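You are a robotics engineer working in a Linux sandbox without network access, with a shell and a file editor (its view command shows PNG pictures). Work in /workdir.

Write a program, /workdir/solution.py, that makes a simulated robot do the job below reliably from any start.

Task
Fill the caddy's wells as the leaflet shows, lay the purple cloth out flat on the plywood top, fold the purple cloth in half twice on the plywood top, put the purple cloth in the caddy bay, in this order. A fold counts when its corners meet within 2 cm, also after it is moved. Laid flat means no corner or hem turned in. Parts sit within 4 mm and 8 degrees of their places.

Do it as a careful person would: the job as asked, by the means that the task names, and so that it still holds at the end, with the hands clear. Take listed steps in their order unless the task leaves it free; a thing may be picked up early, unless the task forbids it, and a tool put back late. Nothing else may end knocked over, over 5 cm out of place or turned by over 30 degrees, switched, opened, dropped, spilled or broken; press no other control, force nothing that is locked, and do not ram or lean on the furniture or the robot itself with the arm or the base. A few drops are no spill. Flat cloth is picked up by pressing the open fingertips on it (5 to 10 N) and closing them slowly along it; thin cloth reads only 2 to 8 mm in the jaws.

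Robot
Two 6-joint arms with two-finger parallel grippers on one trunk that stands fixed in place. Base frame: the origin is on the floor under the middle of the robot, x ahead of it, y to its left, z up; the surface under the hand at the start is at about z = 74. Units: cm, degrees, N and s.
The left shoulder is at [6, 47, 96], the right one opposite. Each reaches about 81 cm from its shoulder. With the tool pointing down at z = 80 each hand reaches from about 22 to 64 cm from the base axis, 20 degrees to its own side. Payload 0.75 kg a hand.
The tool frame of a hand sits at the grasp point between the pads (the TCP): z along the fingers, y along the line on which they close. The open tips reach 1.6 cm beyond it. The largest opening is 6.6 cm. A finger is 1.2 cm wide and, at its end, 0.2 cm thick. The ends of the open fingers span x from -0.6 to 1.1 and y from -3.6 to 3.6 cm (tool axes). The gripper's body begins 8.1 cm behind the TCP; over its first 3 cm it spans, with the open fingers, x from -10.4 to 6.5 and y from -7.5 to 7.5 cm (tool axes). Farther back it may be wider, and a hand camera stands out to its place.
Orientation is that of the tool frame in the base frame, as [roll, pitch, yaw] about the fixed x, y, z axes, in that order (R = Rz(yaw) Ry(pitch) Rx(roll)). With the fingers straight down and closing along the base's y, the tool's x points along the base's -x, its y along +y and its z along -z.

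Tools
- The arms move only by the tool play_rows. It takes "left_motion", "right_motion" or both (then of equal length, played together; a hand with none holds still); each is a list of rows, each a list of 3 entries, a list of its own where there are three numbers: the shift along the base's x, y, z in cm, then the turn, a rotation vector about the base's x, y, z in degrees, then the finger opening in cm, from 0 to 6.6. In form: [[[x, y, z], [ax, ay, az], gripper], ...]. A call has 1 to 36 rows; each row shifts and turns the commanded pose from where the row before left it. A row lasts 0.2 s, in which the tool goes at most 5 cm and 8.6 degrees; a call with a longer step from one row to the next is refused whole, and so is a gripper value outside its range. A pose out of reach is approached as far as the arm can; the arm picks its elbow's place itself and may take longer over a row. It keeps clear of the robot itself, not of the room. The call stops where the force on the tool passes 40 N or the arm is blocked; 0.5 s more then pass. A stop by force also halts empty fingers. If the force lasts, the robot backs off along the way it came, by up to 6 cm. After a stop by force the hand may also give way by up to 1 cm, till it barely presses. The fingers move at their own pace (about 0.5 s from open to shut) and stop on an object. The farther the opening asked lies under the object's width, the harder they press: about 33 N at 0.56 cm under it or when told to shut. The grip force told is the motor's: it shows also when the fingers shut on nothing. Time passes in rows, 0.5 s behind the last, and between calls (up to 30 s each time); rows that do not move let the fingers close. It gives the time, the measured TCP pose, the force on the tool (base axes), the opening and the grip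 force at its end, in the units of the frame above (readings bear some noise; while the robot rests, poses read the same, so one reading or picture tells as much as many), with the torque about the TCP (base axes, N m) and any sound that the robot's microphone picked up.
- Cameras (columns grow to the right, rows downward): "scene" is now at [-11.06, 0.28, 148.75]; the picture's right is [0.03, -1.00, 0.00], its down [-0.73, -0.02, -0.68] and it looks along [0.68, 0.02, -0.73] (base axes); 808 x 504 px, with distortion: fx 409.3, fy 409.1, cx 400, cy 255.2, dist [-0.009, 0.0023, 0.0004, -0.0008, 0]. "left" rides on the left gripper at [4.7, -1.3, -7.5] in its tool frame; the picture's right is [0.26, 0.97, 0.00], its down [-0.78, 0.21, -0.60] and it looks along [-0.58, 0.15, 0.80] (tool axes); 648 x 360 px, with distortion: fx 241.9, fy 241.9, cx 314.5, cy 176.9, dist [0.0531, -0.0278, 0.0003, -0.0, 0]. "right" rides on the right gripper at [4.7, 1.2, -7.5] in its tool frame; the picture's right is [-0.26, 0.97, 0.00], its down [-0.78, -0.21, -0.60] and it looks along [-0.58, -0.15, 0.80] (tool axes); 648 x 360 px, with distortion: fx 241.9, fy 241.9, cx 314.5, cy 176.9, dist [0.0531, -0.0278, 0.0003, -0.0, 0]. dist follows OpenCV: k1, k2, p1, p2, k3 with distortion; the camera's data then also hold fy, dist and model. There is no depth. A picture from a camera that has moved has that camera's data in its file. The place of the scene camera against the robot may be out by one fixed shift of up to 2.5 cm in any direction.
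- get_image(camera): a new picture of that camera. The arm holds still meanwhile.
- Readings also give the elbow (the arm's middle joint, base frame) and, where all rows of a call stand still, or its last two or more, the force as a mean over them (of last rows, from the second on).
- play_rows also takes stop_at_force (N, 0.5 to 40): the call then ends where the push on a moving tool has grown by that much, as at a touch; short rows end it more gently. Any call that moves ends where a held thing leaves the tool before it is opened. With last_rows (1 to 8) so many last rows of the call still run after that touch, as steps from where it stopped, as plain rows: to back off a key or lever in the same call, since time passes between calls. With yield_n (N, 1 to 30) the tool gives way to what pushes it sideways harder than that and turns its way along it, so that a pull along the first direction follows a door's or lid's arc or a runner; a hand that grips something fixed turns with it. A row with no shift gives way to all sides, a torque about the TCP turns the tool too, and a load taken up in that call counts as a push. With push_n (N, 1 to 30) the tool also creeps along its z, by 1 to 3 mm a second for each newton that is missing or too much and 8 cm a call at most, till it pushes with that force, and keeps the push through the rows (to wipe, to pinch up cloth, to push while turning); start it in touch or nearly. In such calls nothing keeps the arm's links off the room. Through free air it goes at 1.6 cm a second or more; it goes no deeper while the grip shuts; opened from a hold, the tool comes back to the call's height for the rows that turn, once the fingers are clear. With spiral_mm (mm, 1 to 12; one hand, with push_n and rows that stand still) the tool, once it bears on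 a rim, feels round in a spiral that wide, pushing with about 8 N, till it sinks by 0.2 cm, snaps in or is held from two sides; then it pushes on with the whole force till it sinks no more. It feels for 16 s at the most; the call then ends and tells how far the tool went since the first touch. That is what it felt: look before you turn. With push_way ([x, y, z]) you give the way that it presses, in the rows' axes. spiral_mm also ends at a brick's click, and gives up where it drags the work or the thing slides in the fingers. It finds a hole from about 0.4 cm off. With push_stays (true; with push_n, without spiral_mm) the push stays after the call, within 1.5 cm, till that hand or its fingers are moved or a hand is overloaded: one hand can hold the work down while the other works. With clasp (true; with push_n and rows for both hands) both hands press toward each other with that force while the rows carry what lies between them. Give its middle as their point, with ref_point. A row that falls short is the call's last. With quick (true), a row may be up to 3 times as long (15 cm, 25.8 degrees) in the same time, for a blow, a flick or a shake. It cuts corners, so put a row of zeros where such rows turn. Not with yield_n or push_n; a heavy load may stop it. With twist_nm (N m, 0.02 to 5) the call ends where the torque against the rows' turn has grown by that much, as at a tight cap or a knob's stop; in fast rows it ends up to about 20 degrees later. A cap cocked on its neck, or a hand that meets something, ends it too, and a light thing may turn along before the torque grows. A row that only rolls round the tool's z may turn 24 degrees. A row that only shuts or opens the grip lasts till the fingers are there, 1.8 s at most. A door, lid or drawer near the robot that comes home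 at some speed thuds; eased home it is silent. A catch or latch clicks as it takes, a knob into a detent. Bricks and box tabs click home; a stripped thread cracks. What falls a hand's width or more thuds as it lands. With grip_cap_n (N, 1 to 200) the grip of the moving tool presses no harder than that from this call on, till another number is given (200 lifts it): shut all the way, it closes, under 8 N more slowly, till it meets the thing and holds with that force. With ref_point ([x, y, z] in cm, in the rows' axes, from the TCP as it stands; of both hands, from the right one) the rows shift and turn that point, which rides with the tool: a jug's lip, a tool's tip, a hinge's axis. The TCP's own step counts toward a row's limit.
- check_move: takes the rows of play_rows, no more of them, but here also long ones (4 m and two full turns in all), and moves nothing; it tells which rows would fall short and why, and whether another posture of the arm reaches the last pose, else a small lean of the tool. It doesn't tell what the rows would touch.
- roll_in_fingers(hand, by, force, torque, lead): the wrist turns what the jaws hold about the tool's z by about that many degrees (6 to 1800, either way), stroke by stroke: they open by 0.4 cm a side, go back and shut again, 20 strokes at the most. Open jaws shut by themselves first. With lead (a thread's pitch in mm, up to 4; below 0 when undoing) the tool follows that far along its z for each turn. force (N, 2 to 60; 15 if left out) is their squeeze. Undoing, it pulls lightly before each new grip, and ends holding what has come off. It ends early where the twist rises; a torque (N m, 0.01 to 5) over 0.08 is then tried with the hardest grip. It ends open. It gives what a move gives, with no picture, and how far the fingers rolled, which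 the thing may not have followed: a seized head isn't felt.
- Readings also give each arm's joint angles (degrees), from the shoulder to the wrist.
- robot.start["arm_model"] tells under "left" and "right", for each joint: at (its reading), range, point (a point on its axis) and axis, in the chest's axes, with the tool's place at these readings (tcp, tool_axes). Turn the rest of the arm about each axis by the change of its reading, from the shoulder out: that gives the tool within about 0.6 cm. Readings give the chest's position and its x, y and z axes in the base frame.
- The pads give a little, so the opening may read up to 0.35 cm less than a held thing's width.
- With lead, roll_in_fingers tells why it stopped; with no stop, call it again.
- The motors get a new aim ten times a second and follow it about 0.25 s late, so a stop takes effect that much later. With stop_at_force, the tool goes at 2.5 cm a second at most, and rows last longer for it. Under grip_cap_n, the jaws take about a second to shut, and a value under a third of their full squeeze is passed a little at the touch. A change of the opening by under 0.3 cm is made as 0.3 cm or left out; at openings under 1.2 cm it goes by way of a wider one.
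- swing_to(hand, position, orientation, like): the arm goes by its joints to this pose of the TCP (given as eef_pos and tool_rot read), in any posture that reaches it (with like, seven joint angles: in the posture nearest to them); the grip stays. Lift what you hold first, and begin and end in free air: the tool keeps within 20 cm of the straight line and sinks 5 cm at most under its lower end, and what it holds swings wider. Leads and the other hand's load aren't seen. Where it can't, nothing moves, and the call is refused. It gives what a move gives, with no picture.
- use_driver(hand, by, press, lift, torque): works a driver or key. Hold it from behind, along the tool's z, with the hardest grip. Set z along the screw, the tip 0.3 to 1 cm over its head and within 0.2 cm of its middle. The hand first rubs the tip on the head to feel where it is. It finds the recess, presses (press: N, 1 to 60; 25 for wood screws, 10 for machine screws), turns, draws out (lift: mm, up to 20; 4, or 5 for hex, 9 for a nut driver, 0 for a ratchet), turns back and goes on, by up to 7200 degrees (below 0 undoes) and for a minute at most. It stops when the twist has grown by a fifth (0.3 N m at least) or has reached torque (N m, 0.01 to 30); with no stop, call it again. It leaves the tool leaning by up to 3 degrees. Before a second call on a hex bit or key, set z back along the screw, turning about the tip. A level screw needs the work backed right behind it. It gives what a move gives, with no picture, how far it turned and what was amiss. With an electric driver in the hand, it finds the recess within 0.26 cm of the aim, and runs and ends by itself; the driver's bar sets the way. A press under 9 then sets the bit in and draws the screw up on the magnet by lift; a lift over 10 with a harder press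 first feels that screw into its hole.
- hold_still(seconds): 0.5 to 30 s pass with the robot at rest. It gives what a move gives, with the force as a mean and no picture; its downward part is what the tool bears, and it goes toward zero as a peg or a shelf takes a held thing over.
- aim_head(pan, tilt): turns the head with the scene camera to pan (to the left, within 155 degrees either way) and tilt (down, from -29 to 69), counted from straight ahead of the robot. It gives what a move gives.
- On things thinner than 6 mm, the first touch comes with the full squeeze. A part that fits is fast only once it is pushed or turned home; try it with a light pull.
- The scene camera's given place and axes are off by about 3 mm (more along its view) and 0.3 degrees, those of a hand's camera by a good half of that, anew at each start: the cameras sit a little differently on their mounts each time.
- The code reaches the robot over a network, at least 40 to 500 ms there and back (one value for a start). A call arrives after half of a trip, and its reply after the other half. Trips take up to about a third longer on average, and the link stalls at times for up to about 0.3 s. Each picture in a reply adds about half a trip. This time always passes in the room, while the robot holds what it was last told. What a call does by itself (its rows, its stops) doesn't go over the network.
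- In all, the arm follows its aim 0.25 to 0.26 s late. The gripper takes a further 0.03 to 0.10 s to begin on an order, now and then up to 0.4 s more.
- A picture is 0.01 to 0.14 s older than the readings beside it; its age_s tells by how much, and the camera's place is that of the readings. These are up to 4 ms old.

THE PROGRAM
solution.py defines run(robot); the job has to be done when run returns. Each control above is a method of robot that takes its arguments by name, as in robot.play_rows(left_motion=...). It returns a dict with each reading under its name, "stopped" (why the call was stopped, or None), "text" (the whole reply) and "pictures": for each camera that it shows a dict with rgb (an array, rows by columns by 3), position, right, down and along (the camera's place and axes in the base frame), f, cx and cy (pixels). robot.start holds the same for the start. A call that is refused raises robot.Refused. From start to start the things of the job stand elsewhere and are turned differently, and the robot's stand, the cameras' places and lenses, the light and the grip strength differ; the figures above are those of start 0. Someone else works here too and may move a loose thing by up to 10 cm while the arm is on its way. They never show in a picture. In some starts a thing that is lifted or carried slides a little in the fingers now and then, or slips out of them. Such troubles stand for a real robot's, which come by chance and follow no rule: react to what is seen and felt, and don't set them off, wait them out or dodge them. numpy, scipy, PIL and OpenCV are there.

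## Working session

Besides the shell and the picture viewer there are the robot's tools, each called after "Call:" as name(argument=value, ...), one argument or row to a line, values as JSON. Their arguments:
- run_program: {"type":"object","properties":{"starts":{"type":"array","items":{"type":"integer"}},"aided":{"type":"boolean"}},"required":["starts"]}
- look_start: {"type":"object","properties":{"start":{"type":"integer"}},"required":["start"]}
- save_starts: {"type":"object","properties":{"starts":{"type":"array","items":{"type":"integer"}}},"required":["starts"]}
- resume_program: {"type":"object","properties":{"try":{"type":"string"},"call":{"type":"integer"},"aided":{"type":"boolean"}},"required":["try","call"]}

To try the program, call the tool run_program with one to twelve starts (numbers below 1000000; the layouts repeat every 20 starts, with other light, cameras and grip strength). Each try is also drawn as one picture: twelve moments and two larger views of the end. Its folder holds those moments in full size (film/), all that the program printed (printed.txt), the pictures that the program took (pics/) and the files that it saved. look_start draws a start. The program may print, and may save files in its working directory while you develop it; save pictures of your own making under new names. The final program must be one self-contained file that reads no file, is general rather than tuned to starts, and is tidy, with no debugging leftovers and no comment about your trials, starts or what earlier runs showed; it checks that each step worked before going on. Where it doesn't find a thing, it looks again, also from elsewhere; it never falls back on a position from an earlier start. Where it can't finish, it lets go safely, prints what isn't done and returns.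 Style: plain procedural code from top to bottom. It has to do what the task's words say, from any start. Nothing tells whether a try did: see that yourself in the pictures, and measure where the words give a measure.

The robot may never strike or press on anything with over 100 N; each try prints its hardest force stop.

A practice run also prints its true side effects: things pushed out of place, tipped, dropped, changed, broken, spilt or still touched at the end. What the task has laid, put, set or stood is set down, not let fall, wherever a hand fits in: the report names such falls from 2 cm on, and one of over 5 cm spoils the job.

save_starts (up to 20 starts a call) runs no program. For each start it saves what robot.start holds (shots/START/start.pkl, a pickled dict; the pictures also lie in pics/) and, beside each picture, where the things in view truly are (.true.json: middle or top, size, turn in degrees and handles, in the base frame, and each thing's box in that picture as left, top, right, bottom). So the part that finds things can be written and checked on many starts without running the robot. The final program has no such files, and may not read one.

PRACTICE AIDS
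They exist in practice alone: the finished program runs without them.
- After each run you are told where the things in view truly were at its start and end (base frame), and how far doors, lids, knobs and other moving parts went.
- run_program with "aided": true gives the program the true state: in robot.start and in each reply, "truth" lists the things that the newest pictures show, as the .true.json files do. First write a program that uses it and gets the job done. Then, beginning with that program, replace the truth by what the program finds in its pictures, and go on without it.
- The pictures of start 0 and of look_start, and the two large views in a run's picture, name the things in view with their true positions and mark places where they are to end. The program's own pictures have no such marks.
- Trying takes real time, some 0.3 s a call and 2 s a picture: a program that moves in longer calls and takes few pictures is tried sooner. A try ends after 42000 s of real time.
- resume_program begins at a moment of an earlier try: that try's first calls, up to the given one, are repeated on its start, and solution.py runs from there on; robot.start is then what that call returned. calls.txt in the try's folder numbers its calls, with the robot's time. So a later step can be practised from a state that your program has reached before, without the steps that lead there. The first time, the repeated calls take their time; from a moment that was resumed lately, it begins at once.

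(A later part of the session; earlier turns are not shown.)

```bash
cd /workdir && ls && cat src/ORDER && wc -l src/*.py && cat mk.sh && cat src/dev.py && cat exp_i1.py
```

```text
__pycache__
cv.py
dev0.py
exp_c1.py
exp_c2.py
exp_c3.py
exp_c4.py
exp_c5.py
exp_cal.py
exp_common.py
exp_common2.py
exp_common3.py
exp_common4.py
exp_common5.py
exp_f1.py
exp_f2.py
exp_f3.py
exp_f4.py
exp_f5.py
exp_f6.py
exp_f7.py
exp_f8.py
exp_fine.py
exp_i1.py
fake.py
fake2.py
fv.py
jobat.py
lib0.py
mk.sh
mkres.py
mont.py
pics
pv.py
runlib.py
runs
sc.py
shots
sm.py
solution.py
src
start0
t1.py
t10.py
t11.py
t12.py
t13.py
t14.py
t15.py
t16.py
t17.py
t18.py
t19.py
t2.py
t3.py
t4.py
t5.py
t6.py
t7.py
t8.py
t9.py
tcal.py
tmp
tv.py
base camera colours caddy items room partsee motion calib grasp fill clothsee
  188 src/base.py
  153 src/caddy.py
   76 src/calib.py
  139 src/camera.py
  100 src/clothsee.py
   47 src/colours.py
   67 src/dev.py
  262 src/fill.py
  101 src/grasp.py
  119 src/items.py
  217 src/motion.py
  187 src/partsee.py
  140 src/room.py
 1796 total
#!/bin/sh
# mk.sh exp.py : dev build
cd /workdir
cat $(for m in $(cat src/ORDER); do echo src/$m.py; done) src/dev.py "$@" > solution.py && python3 -m py_compile solution.py && wc -l solution.py


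# DEV-ONLY
import pickle as _pickle, time as _time
_REC = []
_T0 = _time.time()
_LOG = [None]


def note(*a):
    if _LOG[0] is None:
        _LOG[0] = open('log.txt', 'a')
    t = _REC[-1]['t'] if _REC else 0
    print('[%d %.0f %.0f]' % (len([r for r in _REC if r['name'] != 'start']), t, _time.time() - _T0),
          *[np.round(x, 2).tolist() if isinstance(x, (np.ndarray, float, np.floating)) else x for x in a], file=_LOG[0], flush=True)


class _Spy:
    def __init__(self, robot):
        self._r = robot
        self.start = robot.start
        self.Refused = robot.Refused
        self.truth = {}
        self._f = open('rec.pkl', 'wb')
        self._keep('start', {}, robot.start)

    def _keep(self, name, k, r):
        d = {a: b for a, b in r.items() if a != 'pictures'}
        d['pictures'] = {c: {a: b for a, b in p.items() if a != 'rgb'} for c, p in (r.get('pictures') or {}).items()}
        rec = dict(name=name, args=k, reply=d, t=r.get('t', _REC[-1]['t'] if _REC else 0), real=_time.time() - _T0)
        for t in r.get('truth') or []:
            self.truth[t['name']] = t
        _REC.append(rec)
        _pickle.dump(rec, self._f)
        self._f.flush()

    def __getattr__(self, name):
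        fn = getattr(self._r, name)

        def call(**k):
            r = fn(**k)
            self._keep(name, k, r)
            return r
        return call


_NAMES = {'tin': 'wax tin', 'blue': 'pocket lube can', 'green': 'tyre sealant bottle', 'red': 'chrome polish bottle', 'teal': 'visor spray bottle', 'orange': 'touch-up paint bottle', 'white': 'spare bulb case'}


def _shift(job):
    if 'shift' not in job:
        job['shift'] = job['caddy']['pos'] - at_height(job['robot'].truth['care kit caddy']['centre'], 74)
    return job['shift']


def part_error(job, name, pos, rot):
    t = job['robot'].truth.get(_NAMES[name])
    if not t: return None
    return (pos + rot[:, 2] * PARTS[name][-1][2] / 2 - _shift(job) - t['centre']).round(2).tolist(), t['tilt'], round(wrap(heading(rot[:, 0]) - t['yaw'] - 90, part_symmetry(name) or 1e-3))


def well_error(job, name):
    T = job['robot'].truth
    if _NAMES[name] not in T: return None
    t, c = T[_NAMES[name]], T['care kit caddy']
    local = rot_z(-c['yaw'] - 90) @ (np.array(t['centre']) - c['centre']) - [*WELLS[name][0], PARTS[name][-1][2] / 2 - 1.1]
    return local.round(2).tolist(), t['tilt'], round(wrap(t['yaw'] - c['yaw'], part_symmetry(name) or 1e-3)), 'caddy', c['centre'][:2], c['yaw']


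def run(robot):
    robot = _Spy(robot)
    job = new_job(robot)
    move_together(job, {h: [(PARK[h], tool_rot(0))] for h in HANDS}, step=4.8, turn=8)
    find_caddy(job)
    if robot.truth: _shift(job)
    calibrate(job, 'right')
    fill_wells(job)
    park(job, 'right')
    scene_look(job)
    note('END', job['seated'], [well_error(job, n) for n in PARTS])
```

```bash
cd /workdir && cat src/base.py src/camera.py src/colours.py
```

```text
import math

import cv2
import numpy as np
from scipy import ndimage
from scipy.optimize import least_squares
from scipy.spatial.transform import Rotation

# ---------------------------------------------------------------- geometry

TOOL_DOWN = np.diag([-1.0, 1.0, -1.0])
MIRROR = np.diag([1.0, -1.0, 1.0])
UP = np.array([0.0, 0.0, 1.0])


def rot_x(deg):
    c, s = math.cos(math.radians(deg)), math.sin(math.radians(deg))
    return np.array([[1, 0, 0], [0, c, -s], [0, s, c]])


def rot_y(deg):
    c, s = math.cos(math.radians(deg)), math.sin(math.radians(deg))
    return np.array([[c, 0, s], [0, 1, 0], [-s, 0, c]])


def rot_z(deg):
    c, s = math.cos(math.radians(deg)), math.sin(math.radians(deg))
    return np.array([[c, -s, 0], [s, c, 0], [0, 0, 1]])


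def rot_vec(deg):
    """Rotation matrix of a rotation vector given in degrees."""
    return cv2.Rodrigues(np.radians(np.asarray(deg, float)))[0]


def vec_rot(matrix):
    """Rotation vector, in degrees, of a rotation matrix."""
    return Rotation.from_matrix(matrix).as_rotvec(degrees=True)


def tool_rot(azimuth, tilt=0.0):
    """Tool orientation: fingers down, leaning by tilt toward azimuth, closing across it."""
    return rot_z(azimuth) @ rot_y(-tilt) @ TOOL_DOWN


def wrap(deg, period=360.0):
    return (deg + period / 2) % period - period / 2


def heading(vector):
    return math.degrees(math.atan2(vector[1], vector[0]))


def direction(deg):
    return np.array([math.cos(math.radians(deg)), math.sin(math.radians(deg))])


def unit(vector):
    vector = np.asarray(vector, float)
    return vector / max(np.linalg.norm(vector), 1e-9)


def at_height(xy, z):
    return np.array([xy[0], xy[1], z], float)


def turned(points, deg):
    return np.asarray(points, float) @ rot_z(deg)[:2, :2].T


def box_corners(middle, yaw, size):
    return middle + turned(np.array([[1, 1], [-1, 1], [-1, -1], [1, -1]]) * np.asarray(size) / 2, yaw)


def lattice(*ranges):
    """All combinations of the given coordinates, one point to a row."""
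    return np.stack(np.meshgrid(*ranges, indexing="ij"), -1).reshape(-1, len(ranges)).astype(float)


def box_distance(points, low, high):
    """Signed distance from points to the box between two corners."""
    gaps = np.maximum(np.subtract(low, points), np.subtract(points, high))
    return np.linalg.norm(np.maximum(gaps, 0), axis=-1) + np.minimum(gaps.max(-1), 0)


# -------------------------------------------------------------- kinematics

SHOULDER = {"left": np.array([6.0, 47.0, 96.0]), "right": np.array([6.0, -47.0, 96.0])}
UPPER_ARM, FOREARM, HAND_LENGTH, ELBOW_OFFSET = 30.594, 30.0, 20.0, 11.31
JOINT_LOW = np.array([-100.0, -70.0, 33.0, -115.0, 14.0, -168.0])
JOINT_HIGH = np.array([100.0, 66.0, 165.0, 115.0, 120.0, 168.0])
TOOL_IN_WRIST = np.array([[0.0, 0.0, 1.0], [0.0, 1.0, 0.0], [-1.0, 0.0, 0.0]])


def arm_points(hand, q):
    """Elbow, wrist, TCP and tool orientation for the six joint angles."""
    waist = rot_z(q[0])
    elbow = waist @ rot_y(q[1] + ELBOW_OFFSET)[:, 2] * UPPER_ARM
    forearm = waist @ rot_y(q[1] + q[2] - 90)
    wrist = elbow + forearm[:, 0] * FOREARM
    rot = forearm @ rot_x(q[3]) @ rot_y(q[4]) @ rot_x(q[5]) @ TOOL_IN_WRIST
    points = np.array([elbow, wrist, wrist + rot[:, 2] * HAND_LENGTH])
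    if hand == "left":
        points, rot = points @ MIRROR, MIRROR @ rot @ MIRROR
    return points + SHOULDER[hand], rot


def forward(hand, q):
    points, rot = arm_points(hand, q)
    return points[2], rot


def inverse(hand, pos, rot):
    """Joint angles of the elbow-up, wrist-bent-down posture; out of reach, the arm comes out straight."""
    wrist = pos - rot[:, 2] * HAND_LENGTH - SHOULDER[hand]
    if hand == "left":
        wrist, rot = MIRROR @ wrist, MIRROR @ rot @ MIRROR
    reach = math.sqrt(wrist @ wrist)
    waist = heading(wrist)
    rise = math.degrees(math.asin(wrist[2] / reach))
    reach = min(max(reach, 2.0), UPPER_ARM + FOREARM - 1e-6)
    at_shoulder = math.degrees(math.acos((UPPER_ARM ** 2 + reach ** 2 - FOREARM ** 2) / (2 * UPPER_ARM * reach)))
    at_wrist = math.degrees(math.acos((FOREARM ** 2 + reach ** 2 - UPPER_ARM ** 2) / (2 * FOREARM * reach)))
    shoulder = 90 - rise - at_shoulder - ELBOW_OFFSET
    dip = at_wrist - rise
    m = (rot_z(waist) @ rot_y(dip)).T @ rot @ TOOL_IN_WRIST.T
    return np.array([waist, shoulder, dip + 90 - shoulder,
                     math.degrees(math.atan2(m[1, 0], -m[2, 0])),
                     math.degrees(math.acos(min(1.0, max(-1.0, m[0, 0])))),
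                     math.degrees(math.atan2(m[0, 1], m[0, 2]))])


def reading(reply, hand):
    """TCP position and orientation as the motors read them."""
    rot = Rotation.from_euler("xyz", reply[hand + "_tool_rot"], degrees=True).as_matrix()
    return np.array(reply[hand + "_eef_pos"], float), rot


def joint_margin(q):
    """Degrees left to the nearest bound of the joints' comfortable range."""
    return float(min(np.min(q - JOINT_LOW), np.min(JOINT_HIGH - q)))


# An arm's errors: six joint zeros, shift and lean of its foot, three link lengths, shift and turn of its camera.
ERROR_SPREAD = np.array([0.9, 0.5, 0.5, 2.5, 2.5, 2.5, 1.5, 1.5, 0.5, 0.35, 0.35,
                         0.15, 0.15, 0.12, 0.1, 0.1, 0.1, 0.15, 0.15, 0.15])


def true_pose(hand, errors, q):
    """Where the tool truly is when the motors read the joint angles q."""
    (elbow, wrist, tcp), rot = arm_points(hand, q + errors[:6])
    foot = SHOULDER[hand]
    tcp = tcp + errors[11] * (elbow - foot) / UPPER_ARM + errors[12] * (wrist - elbow) / FOREARM + errors[13] * rot[:, 2]
    lean = rot_x(errors[9]) @ rot_y(errors[10])
    return foot + lean @ (tcp - foot) + errors[6:9], lean @ rot


def joints_for(hand, errors, pos, rot):
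    """The joint readings at which the tool truly has this pose."""
    lean = rot_x(errors[9]) @ rot_y(errors[10])
    rot = lean.T @ rot
    pos = SHOULDER[hand] + lean.T @ (pos - errors[6:9] - SHOULDER[hand]) - errors[13] * rot[:, 2]
    (elbow, wrist, _), _ = arm_points(hand, inverse(hand, pos, rot))
    pos = pos - errors[11] * (elbow - SHOULDER[hand]) / UPPER_ARM - errors[12] * (wrist - elbow) / FOREARM
    return inverse(hand, pos, rot) - errors[:6]


def true_camera(hand, errors, q, mount):
    """True place and axes of the hand's camera."""
    pos, rot = true_pose(hand, errors, q)
    return pos + rot @ (mount[0] + errors[14:17]), mount[1] @ (rot @ rot_vec(errors[17:20])).T


def fit_errors(hand, errors, mount, sightings):
    """The arm's errors that best explain where its camera was found to be."""
    def misses(values):
        parts = [values / ERROR_SPREAD]
        for q, pos, axes, weight in sightings:
            cam_pos, cam_axes = true_camera(hand, values, q, mount)
            turn = np.degrees(cv2.Rodrigues(cam_axes.T @ axes)[0].ravel())
            parts.append(weight @ np.r_[cam_pos - pos, turn])
        return np.concatenate(parts)

    for _ in range(3):
        now = misses(errors)
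        slopes = np.stack([(misses(errors + 1e-4 * e) - now) / 1e-4 for e in np.eye(len(errors))], 1)
        errors = errors - np.linalg.lstsq(slopes, now, rcond=None)[0]
    return errors, np.linalg.norm(misses(errors)[len(errors):].reshape(-1, 6), axis=1)


# ----------------------------------------------------------------- cameras

def camera_of(picture):
    """The picture with its camera's place and axes as arrays."""
    axes = np.array([picture["right"], picture["down"], picture["along"]], float)
    u, _, vt = np.linalg.svd(axes)
    return {"rgb": picture["rgb"], "pos": np.array(picture["position"], float), "axes": u @ vt,
            "f": np.array([picture["f"], picture.get("fy", picture["f"])], float),
            "centre": np.array([picture["cx"], picture["cy"]], float),
            "dist": np.array(picture.get("dist", np.zeros(5)), float)}


def distort(cam, x, y):
    k1, k2, p1, p2, k3 = cam["dist"]
    r2 = np.minimum(x * x + y * y, 2.6)
    gain = 1 + r2 * (k1 + r2 * (k2 + r2 * k3))
    return (x * gain + 2 * p1 * x * y + p2 * (r2 + 2 * x * x),
            y * gain + p1 * (r2 + 2 * y * y) + 2 * p2 * x * y)


def project(cam, points):
    local = (np.asarray(points, float) - cam["pos"]) @ cam["axes"].T
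    depth = np.maximum(local[..., 2], 0.3)
    return np.stack(distort(cam, local[..., 0] / depth, local[..., 1] / depth), -1) * cam["f"] + cam["centre"]


def rays(cam, pixels):
    seen = (np.asarray(pixels, float) - cam["centre"]) / cam["f"]
    x, y = seen[..., 0], seen[..., 1]
    for _ in range(8):
        dx, dy = distort(cam, x, y)
        x, y = x + seen[..., 0] - dx, y + seen[..., 1] - dy
    return np.stack([x, y, np.ones_like(x)], -1) @ cam["axes"]


def on_plane(cam, pixels, z):
    """Where the pixels' rays meet the level plane at height z."""
    way = rays(cam, pixels)
    return cam["pos"] + way * ((z - cam["pos"][2]) / np.minimum(way[..., 2], -1e-3))[..., None]


def sample(image, pixels):
    pixels = np.asarray(pixels, np.float32)
    flat = pixels.reshape(-1, 2)
    padded = np.zeros((-(-len(flat) // 1024) * 1024, 2), np.float32)
    padded[:len(flat)] = flat
    values = cv2.remap(image, padded.reshape(-1, 1024, 2), None, cv2.INTER_LINEAR, borderMode=cv2.BORDER_REPLICATE)
    return values.reshape((-1,) + image.shape[2:])[:len(flat)].reshape(pixels.shape[:-1] + image.shape[2:])


def in_picture(cam, pixels, margin=2):
    rows, cols = cam["rgb"].shape[:2]
    u, v = pixels[..., 0], pixels[..., 1]
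    return (u >= margin) & (u <= cols - 1 - margin) & (v >= margin) & (v <= rows - 1 - margin)


def moved(cam, change):
    """The camera shifted (cm) and turned about its own place (degrees)."""
    return dict(cam, pos=cam["pos"] + change[:3], axes=cam["axes"] @ rot_vec(change[3:]).T)


FINGER_SHAPES = ([(0.0, -0.2, 1.75), (1.3, -0.2, 1.75), (0.0, 0.3, 1.75), (1.3, 0.3, 1.75), (2.5, 0.2, -4.0),
                  (2.5, 2.2, -4.0), (-0.5, -0.1, -4.0), (-0.5, 2.2, -4.0)],
                 [(2.5, 0.2, -3.9), (2.5, 2.6, -3.9), (-0.5, -0.1, -3.9), (-0.5, 2.6, -3.9), (3.1, 0.2, -4.9),
                  (3.1, 2.8, -4.9), (2.9, 0.2, -6.3), (2.9, 2.8, -6.3), (-1.5, -0.1, -7.5), (-1.5, 2.8, -7.5)])


def blot(mask, cam, corners, grow=0):
    """Mark in mask what the convex body with these corners covers."""
    corners = np.asarray(corners, float)
    depth = (corners - cam["pos"]) @ cam["axes"][2]
    if depth.max() < 0.3:
        return
    hull = cv2.convexHull(np.clip(project(cam, corners), -3000, 3000).round().astype(np.int32))
    cv2.fillConvexPoly(mask, hull, 1)
    if grow:
        cv2.polylines(mask, [hull], True, 1, 2 * grow)


def finger_mask(cam, pos, rot, opening):
    mask = np.zeros(cam["rgb"].shape[:2], np.uint8)
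    for side in (-1, 1):
        for shape in FINGER_SHAPES:
            corners = (np.array(shape) + [0, opening / 2, 0]) * [1, side, 1]
            blot(mask, cam, pos + corners @ rot.T, 3)
    return mask


def visible(cam, pixels):
    """Which pixels lie in the picture and are not hidden."""
    seen = in_picture(cam, pixels, 3)
    if "hidden" in cam:
        u, v = np.where(seen[..., None], pixels, 0).round().astype(int).T
        seen &= cam["hidden"][v, u].T == 0
    return seen


def edge_pixels(cam, edges):
    """Pixels of model edge points, and their normals in the picture."""
    pixels = project(cam, edges[:, :3])
    along = project(cam, edges[:, :3] + 0.02 * edges[:, 3:6]) - pixels
    normal = np.stack([along[:, 1], -along[:, 0]], 1) / np.maximum(np.linalg.norm(along, axis=1), 1e-9)[:, None]
    outward = project(cam, edges[:, :3] + 0.02 * edges[:, 6:9]) - pixels
    return pixels, normal * np.sign(np.sum(normal * outward, 1))[:, None]


def profiles(image, pixels, normals, reach):
    """The image's values across each edge point, in half-pixel steps, averaged a little along the edge."""
    steps = np.arange(-reach - 1, reach + 1.01, 0.5)
    line = pixels[:, None] + normals[:, None] * steps[:, None]
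    side = normals[:, None, ::-1] * [1, -1]
    return steps[2:-2], sum(sample(image, line + k * side) for k in (-1, 0, 1)) / 3


def best_peak(steps, strength):
    """Place and height of the strongest inner peak of each row, nearer peaks preferred."""
    inner = strength[:, 1:-1]
    peaks = np.where((inner >= strength[:, :-2]) & (inner >= strength[:, 2:]), inner, 0)
    best = np.argmax(peaks * (1 - 0.5 * (steps[1:-1] / steps[-1]) ** 2), 1)
    rows = np.arange(len(best))
    before, top, after = strength[rows, best], strength[rows, best + 1], strength[rows, best + 2]
    fine = np.clip(0.5 * (after - before) / np.maximum(2 * top - before - after, 1e-6), -0.5, 0.5)
    return steps[best + 1] + 0.5 * fine, peaks[rows, best]


def solve_edges(pixels_of, values, goal, normals, weights, information, middle, scale):
    """Robust Gauss-Newton: bring the model's pixels onto the found edges, under a Gaussian prior."""
    for _ in range(3):
        now = pixels_of(values)
        miss = np.sum((goal - now) * normals, 1)
        slopes = np.stack([np.sum((pixels_of(values + 1e-3 * e) - now) * normals, 1) / 1e-3
                           for e in np.eye(len(values))], 1)
        trust = weights / (1 + (miss / scale) ** 2) ** 2
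        gained = slopes.T @ (slopes * trust[:, None])
        values = values + np.linalg.solve(gained + information,
                                          slopes.T @ (trust * miss) + information @ (middle - values))
    return values, gained, miss


# ----------------------------------------------------------------- colours

# Tints are red and blue against green, as logarithms, counted from grey; a hue is the tint's direction.
WOOD_TINT = np.array([0.17, -0.30], np.float32)
WOOD, DARK, GREY, PALE, UNSEEN, PURPLE = range(6)
HUES = {"blue": (100, 157, 0.3), "teal": (157, 199, 0.3), "green": (199, 255, 0.3),
        "tin": (255, 292, 0.6), "orange": (292, 327, 0.6), "red": (327, 380, 0.5)}
COLOUR = {name: PURPLE + 1 + k for k, name in enumerate(HUES)}


def tints(cam, neutral):
    rgb = cv2.GaussianBlur(cam["rgb"].astype(np.float32), (0, 0), 0.7) + 4
    return np.log(rgb[..., [0, 2]] / rgb[..., 1:2]) - neutral


def grey_of(cam):
    return cv2.GaussianBlur(cam["rgb"].astype(np.float32).mean(2), (0, 0), 0.6)


def light_of(cam, points):
    """The camera's colour cast and the top's brightness, read from the wood at these points; None if too few show it."""
    pixels = project(cam, points)
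    pixels = pixels[visible(cam, pixels) & ((points - cam["pos"]) @ cam["axes"][2] > 3)]
    if len(pixels) < 60:
        return None
    values, levels = sample(tints(cam, WOOD_TINT), pixels), sample(grey_of(cam), pixels)
    near = (np.linalg.norm(values, axis=1) < 0.28) & (levels > 0.6 * np.percentile(levels, 80))
    return (np.median(values[near], 0), float(np.median(levels[near]))) if near.sum() >= 40 else None


def colour_classes(cam):
    """Each pixel as wood, dark, grey, pale, purple, or the colour of one of the parts."""
    cast, level = cam["light"]
    tint, brightness = tints(cam, cast), grey_of(cam) / level
    hue = np.degrees(np.arctan2(tint[..., 1], tint[..., 0]))
    strength = np.linalg.norm(tint, axis=2)
    classes = np.where(tint @ WOOD_TINT > 0.55 * WOOD_TINT @ WOOD_TINT, WOOD, PALE).astype(np.uint8)
    classes[(brightness < 0.85) & (classes == PALE)] = GREY
    classes[(brightness < 0.25) | ((brightness < 0.42) & (classes == GREY))] = DARK
    classes[(hue > 20) & (hue < 100) & (strength > 0.3) & (brightness > 0.15)] = PURPLE
    for name, (first, last, least) in HUES.items():
        classes[((hue - first) % 360 < last - first) & (strength > least) & (brightness > 0.12)] = COLOUR[name]
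    if "hidden" in cam:
        classes[cam["hidden"] > 0] = UNSEEN
    return classes
```

```bash
cd /workdir && cat src/motion.py src/calib.py
```

```text
# ------------------------------------------------------------------ moving

HANDS = ("left", "right")
PARK = {"left": np.array([28.0, 58.0, 106.0]), "right": np.array([28.0, -62.0, 106.0])}
FULL_OPEN, LONGEST_REACH = 6.6, 59.6
TIP = np.array([0.65, 0.0, 1.55])


def take_readings(job, reply):
    for hand in HANDS:
        pos, rot = reading(reply, hand)
        job[hand].update(read=(pos, rot), q=inverse(hand, pos, rot), opening=reply[hand + "_opening"],
                         force=np.array(reply[hand + "_contact_force"], float))
    job["time"] = reply["t"]


def new_job(robot):
    job = {"robot": robot, "table": 74.0, "light": {}, "loose": {}, "seated": set(), "leaflet": None}
    for hand in HANDS:
        pos, rot = reading(robot.start, hand)
        cam = camera_of(robot.start["pictures"][hand])
        job[hand] = {"aim": (pos, rot), "grip": FULL_OPEN, "errors": np.zeros(len(ERROR_SPREAD)), "sightings": [],
                     "mount": (rot.T @ (cam["pos"] - pos), cam["axes"] @ rot)}
    take_readings(job, robot.start)
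    return job


def tool_pose(job, hand):
    return true_pose(hand, job[hand]["errors"], job[hand]["q"])


def aimed_pose(job, hand):
    return true_pose(hand, job[hand]["errors"], inverse(hand, *job[hand]["aim"]))


def joints_at(job, hand, pos, rot):
    return joints_for(hand, job[hand]["errors"], np.asarray(pos, float), rot)


def play_together(job, motions, **options):
    """Play rows on one or both hands and keep track of the commanded poses. Gives why it stopped early, or None."""
    for first in range(0, len(next(iter(motions.values()))), 36):
        chunks = {hand: rows[first:first + 36] for hand, rows in motions.items()}
        reply = job["robot"].play_rows(**options, **{
            hand + "_motion": [[[float(v) for v in shift], [float(v) for v in turn], float(grip)]
                               for shift, turn, grip in rows] for hand, rows in chunks.items()})
        take_readings(job, reply)
        job["text"] = reply["text"]
        stopped = reply["stopped"] or ("out of reach" if "out of reach" in reply["text"] else None)
        for hand, rows in chunks.items():
            arm = job[hand]
            pos, rot = arm["aim"]
            for shift, turn, _ in rows:
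                pos, rot = pos + shift, rot_vec(turn) @ rot
            if "push_n" in options:
                pos = at_height(pos, arm["read"][0][2])
            astray = stopped or "spiral_mm" in options or np.linalg.norm(pos - arm["read"][0]) > 6.0
            arm.update(aim=arm["read"] if astray else (pos, rot), grip=rows[-1][2])
            if astray and not stopped and "push_n" not in options: note("ASTRAY", hand, pos, arm["read"][0])  # DEV
        if stopped:
            note("STOPPED", list(motions), stopped, [(tool_pose(job, h)[0].round(1), job[h]["force"]) for h in motions])
            return stopped
    return None


def play(job, hand, rows, **options):
    return play_together(job, {hand: rows}, **options)


def still_rows(grip, count):
    return [(np.zeros(3), np.zeros(3), grip)] * count


def leg_poses(hand, start_q, goal_q, count):
    """Poses along a straight line of the TCP, the tool turning as the joints would, kept within the arm's reach."""
    start, goal = forward(hand, start_q)[0], forward(hand, goal_q)[0]
    poses = []
    for share in np.arange(1, count + 1) / count:
        rot = forward(hand, start_q + (goal_q - start_q) * share)[1]
        pos = start + (goal - start) * share
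        wrist = pos - rot[:, 2] * HAND_LENGTH - SHOULDER[hand]
        poses.append((pos - unit(wrist) * max(0.0, np.linalg.norm(wrist) - LONGEST_REACH), rot))
    return poses


def leg_rows(hand, aim, goal_q, count, grip):
    poses = [aim] + leg_poses(hand, inverse(hand, *aim), goal_q, count)
    return [(b[0] - a[0], vec_rot(b[1] @ a[1].T), grip) for a, b in zip(poses, poses[1:])], poses[-1]


def move_together(job, paths, grips=None, step=4.0, turn=7.5, rest=0, **options):
    """Take one or both tools through lists of true poses, leg by leg, with at most step cm and turn degrees a row."""
    grips = {hand: job[hand]["grip"] for hand in paths} | (grips or {})
    aims = {hand: job[hand]["aim"] for hand in paths}
    motions = {hand: [] for hand in paths}
    for goals in zip(*paths.values()):
        joints = {hand: joints_at(job, hand, *goal) for hand, goal in zip(paths, goals)}
        count = 1
        while True:
            legs = {hand: leg_rows(hand, aims[hand], joints[hand], count, grips[hand]) for hand in paths}
            excess = max(max(np.linalg.norm(shift) / step, np.linalg.norm(swing) / turn)
                         for rows, _ in legs.values() for shift, swing, _ in rows)
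            if excess <= 1.0 or count > 200:
                break
            count = max(count + 1, int(count * excess))
        for hand, (rows, aim) in legs.items():
            motions[hand] += rows
            aims[hand] = aim
    return play_together(job, {hand: rows + still_rows(grips[hand], rest) for hand, rows in motions.items()}, **options)


def move(job, hand, poses, grip=None, **options):
    return move_together(job, {hand: poses}, None if grip is None else {hand: grip}, **options)


def set_grip(job, hand, grip, rows=2, **options):
    return play(job, hand, still_rows(grip, rows), **options)


def resync(job, hands, gain=1.0):
    """Count further moves from where the resting hands have got to, which takes out their lag."""
    for hand in hands:
        (pos, rot), (read_pos, read_rot) = job[hand]["aim"], job[hand]["read"]
        job[hand]["aim"] = (pos + gain * (read_pos - pos), rot_vec(gain * vec_rot(read_rot @ rot.T)) @ rot)


def arrive(job, poses, tolerance, tries=3, **options):
    """Bring the hands to these poses, correcting until they are within tolerance of them in the level."""
    for _ in range(tries):
        stopped = move_together(job, {hand: [pose] for hand, pose in poses.items()}, rest=2, **options)
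        miss = max(np.linalg.norm((tool_pose(job, hand)[0] - pose[0])[:2]) for hand, pose in poses.items())
        note("arrive", [(tool_pose(job, hand)[0] - pose[0]).round(2).tolist() for hand, pose in poses.items()])
        resync(job, poses, 0.8)
        if miss < tolerance or stopped:
            break
    return miss


def raised(pose, height):
    return pose[0] + height * UP, pose[1]


def backed(pose, distance):
    return pose[0] - distance * pose[1][:, 2], pose[1]


def joint_path(job, hand, start, goal):
    """Poses from start to goal along which every joint turns evenly."""
    first, last = joints_at(job, hand, *start), joints_at(job, hand, *goal)
    probes = [forward(hand, first + (last - first) * share) for share in np.linspace(0, 1, 9)]
    count = max(max(np.linalg.norm(b[0] - a[0]) / 4.2, np.linalg.norm(vec_rot(b[1] @ a[1].T)) / 7.6)
                for a, b in zip(probes, probes[1:])) * 8
    shares = np.linspace(0, 1, int(count) + 2)[1:]
    return [true_pose(hand, job[hand]["errors"], first + (last - first) * share) for share in shares]


def path_clearance(job, poses, points, without=None):
    placed = np.array([pos + points @ rot.T for pos, rot in poses])
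    return np.minimum(clearance(job, placed, without), ground_clearance(job, placed)).min(1)


def cross_to(job, hand, goal, grip=None, load=None, rest=0):
    """Take the hand to goal through free air, round or over what is in the way; load is a held part and its pose."""
    points = hand_points(job[hand]["opening"] if load else FULL_OPEN)
    if load:
        points = np.vstack([points] + [load[1] + piece_corners(piece) @ load[2].T for piece in PARTS[load[0]]])
    start = aimed_pose(job, hand)
    wanted = min(2.0, *(path_clearance(job, [start, goal], points, load and load[0]) - 0.1))
    halfway = true_pose(hand, job[hand]["errors"], (joints_at(job, hand, *start) + joints_at(job, hand, *goal)) / 2)
    best = (-np.inf,)
    for back, up, ends in ((0, 0, 0), (0, 4, 0), (5, 3, 0), (4, 8, 4), (10, 4, 0), (10, 10, 7), (16, 8, 3)):
        middle = (np.maximum(halfway[0] + [-back, 0, up], [24, -np.inf, 0]), halfway[1])
        stops = [start] + [raised(start, ends)] * (ends > 0) + [middle] * (up > 0) + [raised(goal, ends)] * (ends > 0) + [goal]
        poses = [pose for a, b in zip(stops, stops[1:]) for pose in joint_path(job, hand, a, b)]
        least = path_clearance(job, poses, points, load and load[0]).min()
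        best = max(best, (least, poses), key=lambda choice: choice[0])
        if least >= wanted:
            break
    if best[0] < wanted or up: note("cross", hand, back, up, best[0], wanted)  # DEV
    return move(job, hand, best[1], grip, step=4.9, turn=8.4, rest=rest)


def park(job, hand):
    pose = aimed_pose(job, hand)
    if pose[0][2] < job["table"] + 12:
        move(job, hand, [backed(pose, 3), raised(backed(pose, 6), job["table"] + 8 - pose[0][2])])
    cross_to(job, hand, (PARK[hand], tool_rot(0)))


def hand_look(job, hand):
    """A new picture from the hand's camera, placed by what is known of the arm's errors."""
    arm = job[hand]
    cam = camera_of(job["robot"].get_image(camera=hand)["pictures"][hand])
    rot = cam["axes"].T @ arm["mount"][1]
    pos = cam["pos"] - rot @ arm["mount"][0]
    arm.update(read=(pos, rot), q=inverse(hand, pos, rot))
    cam.update(hidden=finger_mask(cam, pos, rot, arm["opening"]), q=arm["q"], hand=hand, light=job["light"].get(hand))
    return placed_camera(job, cam)


def placed_camera(job, cam):
    arm = job[cam["hand"]]
    pos, axes = true_camera(cam["hand"], arm["errors"], cam["q"], arm["mount"])
    return dict(cam, pos=pos, axes=axes)


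def scene_look(job):
    cam = camera_of(job["robot"].get_image(camera="scene")["pictures"]["scene"])
    return dict(moved(cam, job["scene_error"]), light=job["light"].get("scene"))


def viewing_pose(job, hand, target, distance, rot):
    """The tool pose at which the hand's camera sees target clear of the fingers."""
    eye = job[hand]["mount"][0]
    return np.asarray(target, float) - rot @ (unit([-0.3, -0.08 * eye[1], 0.95]) * distance + eye), rot


# ------------------------------------------ fitting the arms to the caddy

# Views of the caddy for an arm: turn from the line shoulder-caddy, tilt of the tool, distance of the camera.
CALIBRATION_VIEWS = [(0, 12, 29), (-65, 8, 26), (-35, 32, 23), (0, 40, 31), (35, 32, 23), (65, 8, 26)]


def find_caddy(job):
    """Find the caddy, the top and the leaflet in the scene picture, trying other head poses if need be."""
    for pan, tilt in ((0, 49), (-12, 45), (12, 54), (0, 40)):
        take_readings(job, job["robot"].aim_head(pan=pan, tilt=tilt))
        job["scene_error"] = np.zeros(6)
        cam = scene_look(job)
        fitted, caddy, _, count, share = fit_caddy(cam, search_caddy(cam, job["table"]),
                                                   [0.01, 0.01, 1.5, 0.3, 0.3, 0.01, 3, 3, 5], (4, 3, 2, 2))
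        note("caddy", caddy["pos"], caddy["yaw"], count, share)
        if count > 120 and share > 0.6:
            job["caddy"] = caddy
            job["scene_error"] = np.r_[fitted["pos"] - cam["pos"], vec_rot(fitted["axes"].T @ cam["axes"])]
            job["light"]["scene"] = fitted["light"] = light_of(fitted, beside_caddy(job))
            if fitted["light"] and find_top(job, fitted):
                return True
    return False


def add_sighting(job, cam, settled):
    """Fit the hand's camera to the caddy it sees, and the arm's errors to all such fits."""
    arm = job[cam["hand"]]
    spread = [0.6] * 3 + [1.5] * 3 if settled else [1.8] * 3 + [4.0] * 3
    start = coarse_turn(cam, job["caddy"], 3.0 if settled else 10.5)
    fitted, _, information, count, share = fit_caddy(cam, job["caddy"], spread + [1e-3] * 3, start=start)
    if count < 150 or share < 0.65:
        note("no sighting", count, share)
        return False
    doubt = 0.3 * np.linalg.inv(information + 1e-3 * np.eye(6)) + np.diag([0.02] * 3 + [0.05] * 3) ** 2
    sightings = arm["sightings"] + [(cam["q"], fitted["pos"], fitted["axes"], np.linalg.cholesky(np.linalg.inv(doubt)).T)]
    errors, misses = fit_errors(cam["hand"], arm["errors"], arm["mount"], sightings)
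    note("sighting", count, share, "shift", fitted["pos"] - cam["pos"], "misses", misses.round(1))
    if misses.max() > 7:
        return False
    arm.update(errors=errors, sightings=sightings)
    return True


def calibration_pose(job, hand, swing, tilt, distance):
    """The reachable pose, high over the parts, that is nearest to the wanted view of the caddy."""
    target = caddy_point(job["caddy"], 6, 0, CADDY_HEIGHT)
    toward = heading(target - SHOULDER[hand])
    best = (np.inf, None)
    for share in (1.0, 0.8, 0.6, 0.4):
        for more_tilt in (0, 7, 14, 21, 28):
            for farther in (0, 3, 6, 10, 15):
                pos, rot = viewing_pose(job, hand, target, distance + farther,
                                        tool_rot(toward + swing * share, tilt + more_tilt))
                cost = 30 * (1 - share) + 0.5 * more_tilt + farther
                if (cost < best[0] and pos[2] > job["table"] + 18 and 23 < pos[0] < target[0] + 7
                        and joint_margin(joints_at(job, hand, pos, rot)) > 3):
                    best = (cost, (pos, rot))
    return best[1]


def calibrate(job, hand):
    """Look at the caddy from several sides to learn where the hand truly is."""
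    lights = []
    for view in CALIBRATION_VIEWS:
        pose = calibration_pose(job, hand, *view)
        if pose is not None:
            cross_to(job, hand, pose, FULL_OPEN, rest=2)
            cam = hand_look(job, hand)
            add_sighting(job, cam, len(job[hand]["sightings"]) >= 3)
            lights.append(light_of(placed_camera(job, cam), beside_caddy(job)))
    lights = [light for light in lights if light]
    if lights:
        job["light"][hand] = (np.median([light[0] for light in lights], 0), np.median([light[1] for light in lights]))
    return len(job[hand]["sightings"]) >= 3 and bool(lights)
```

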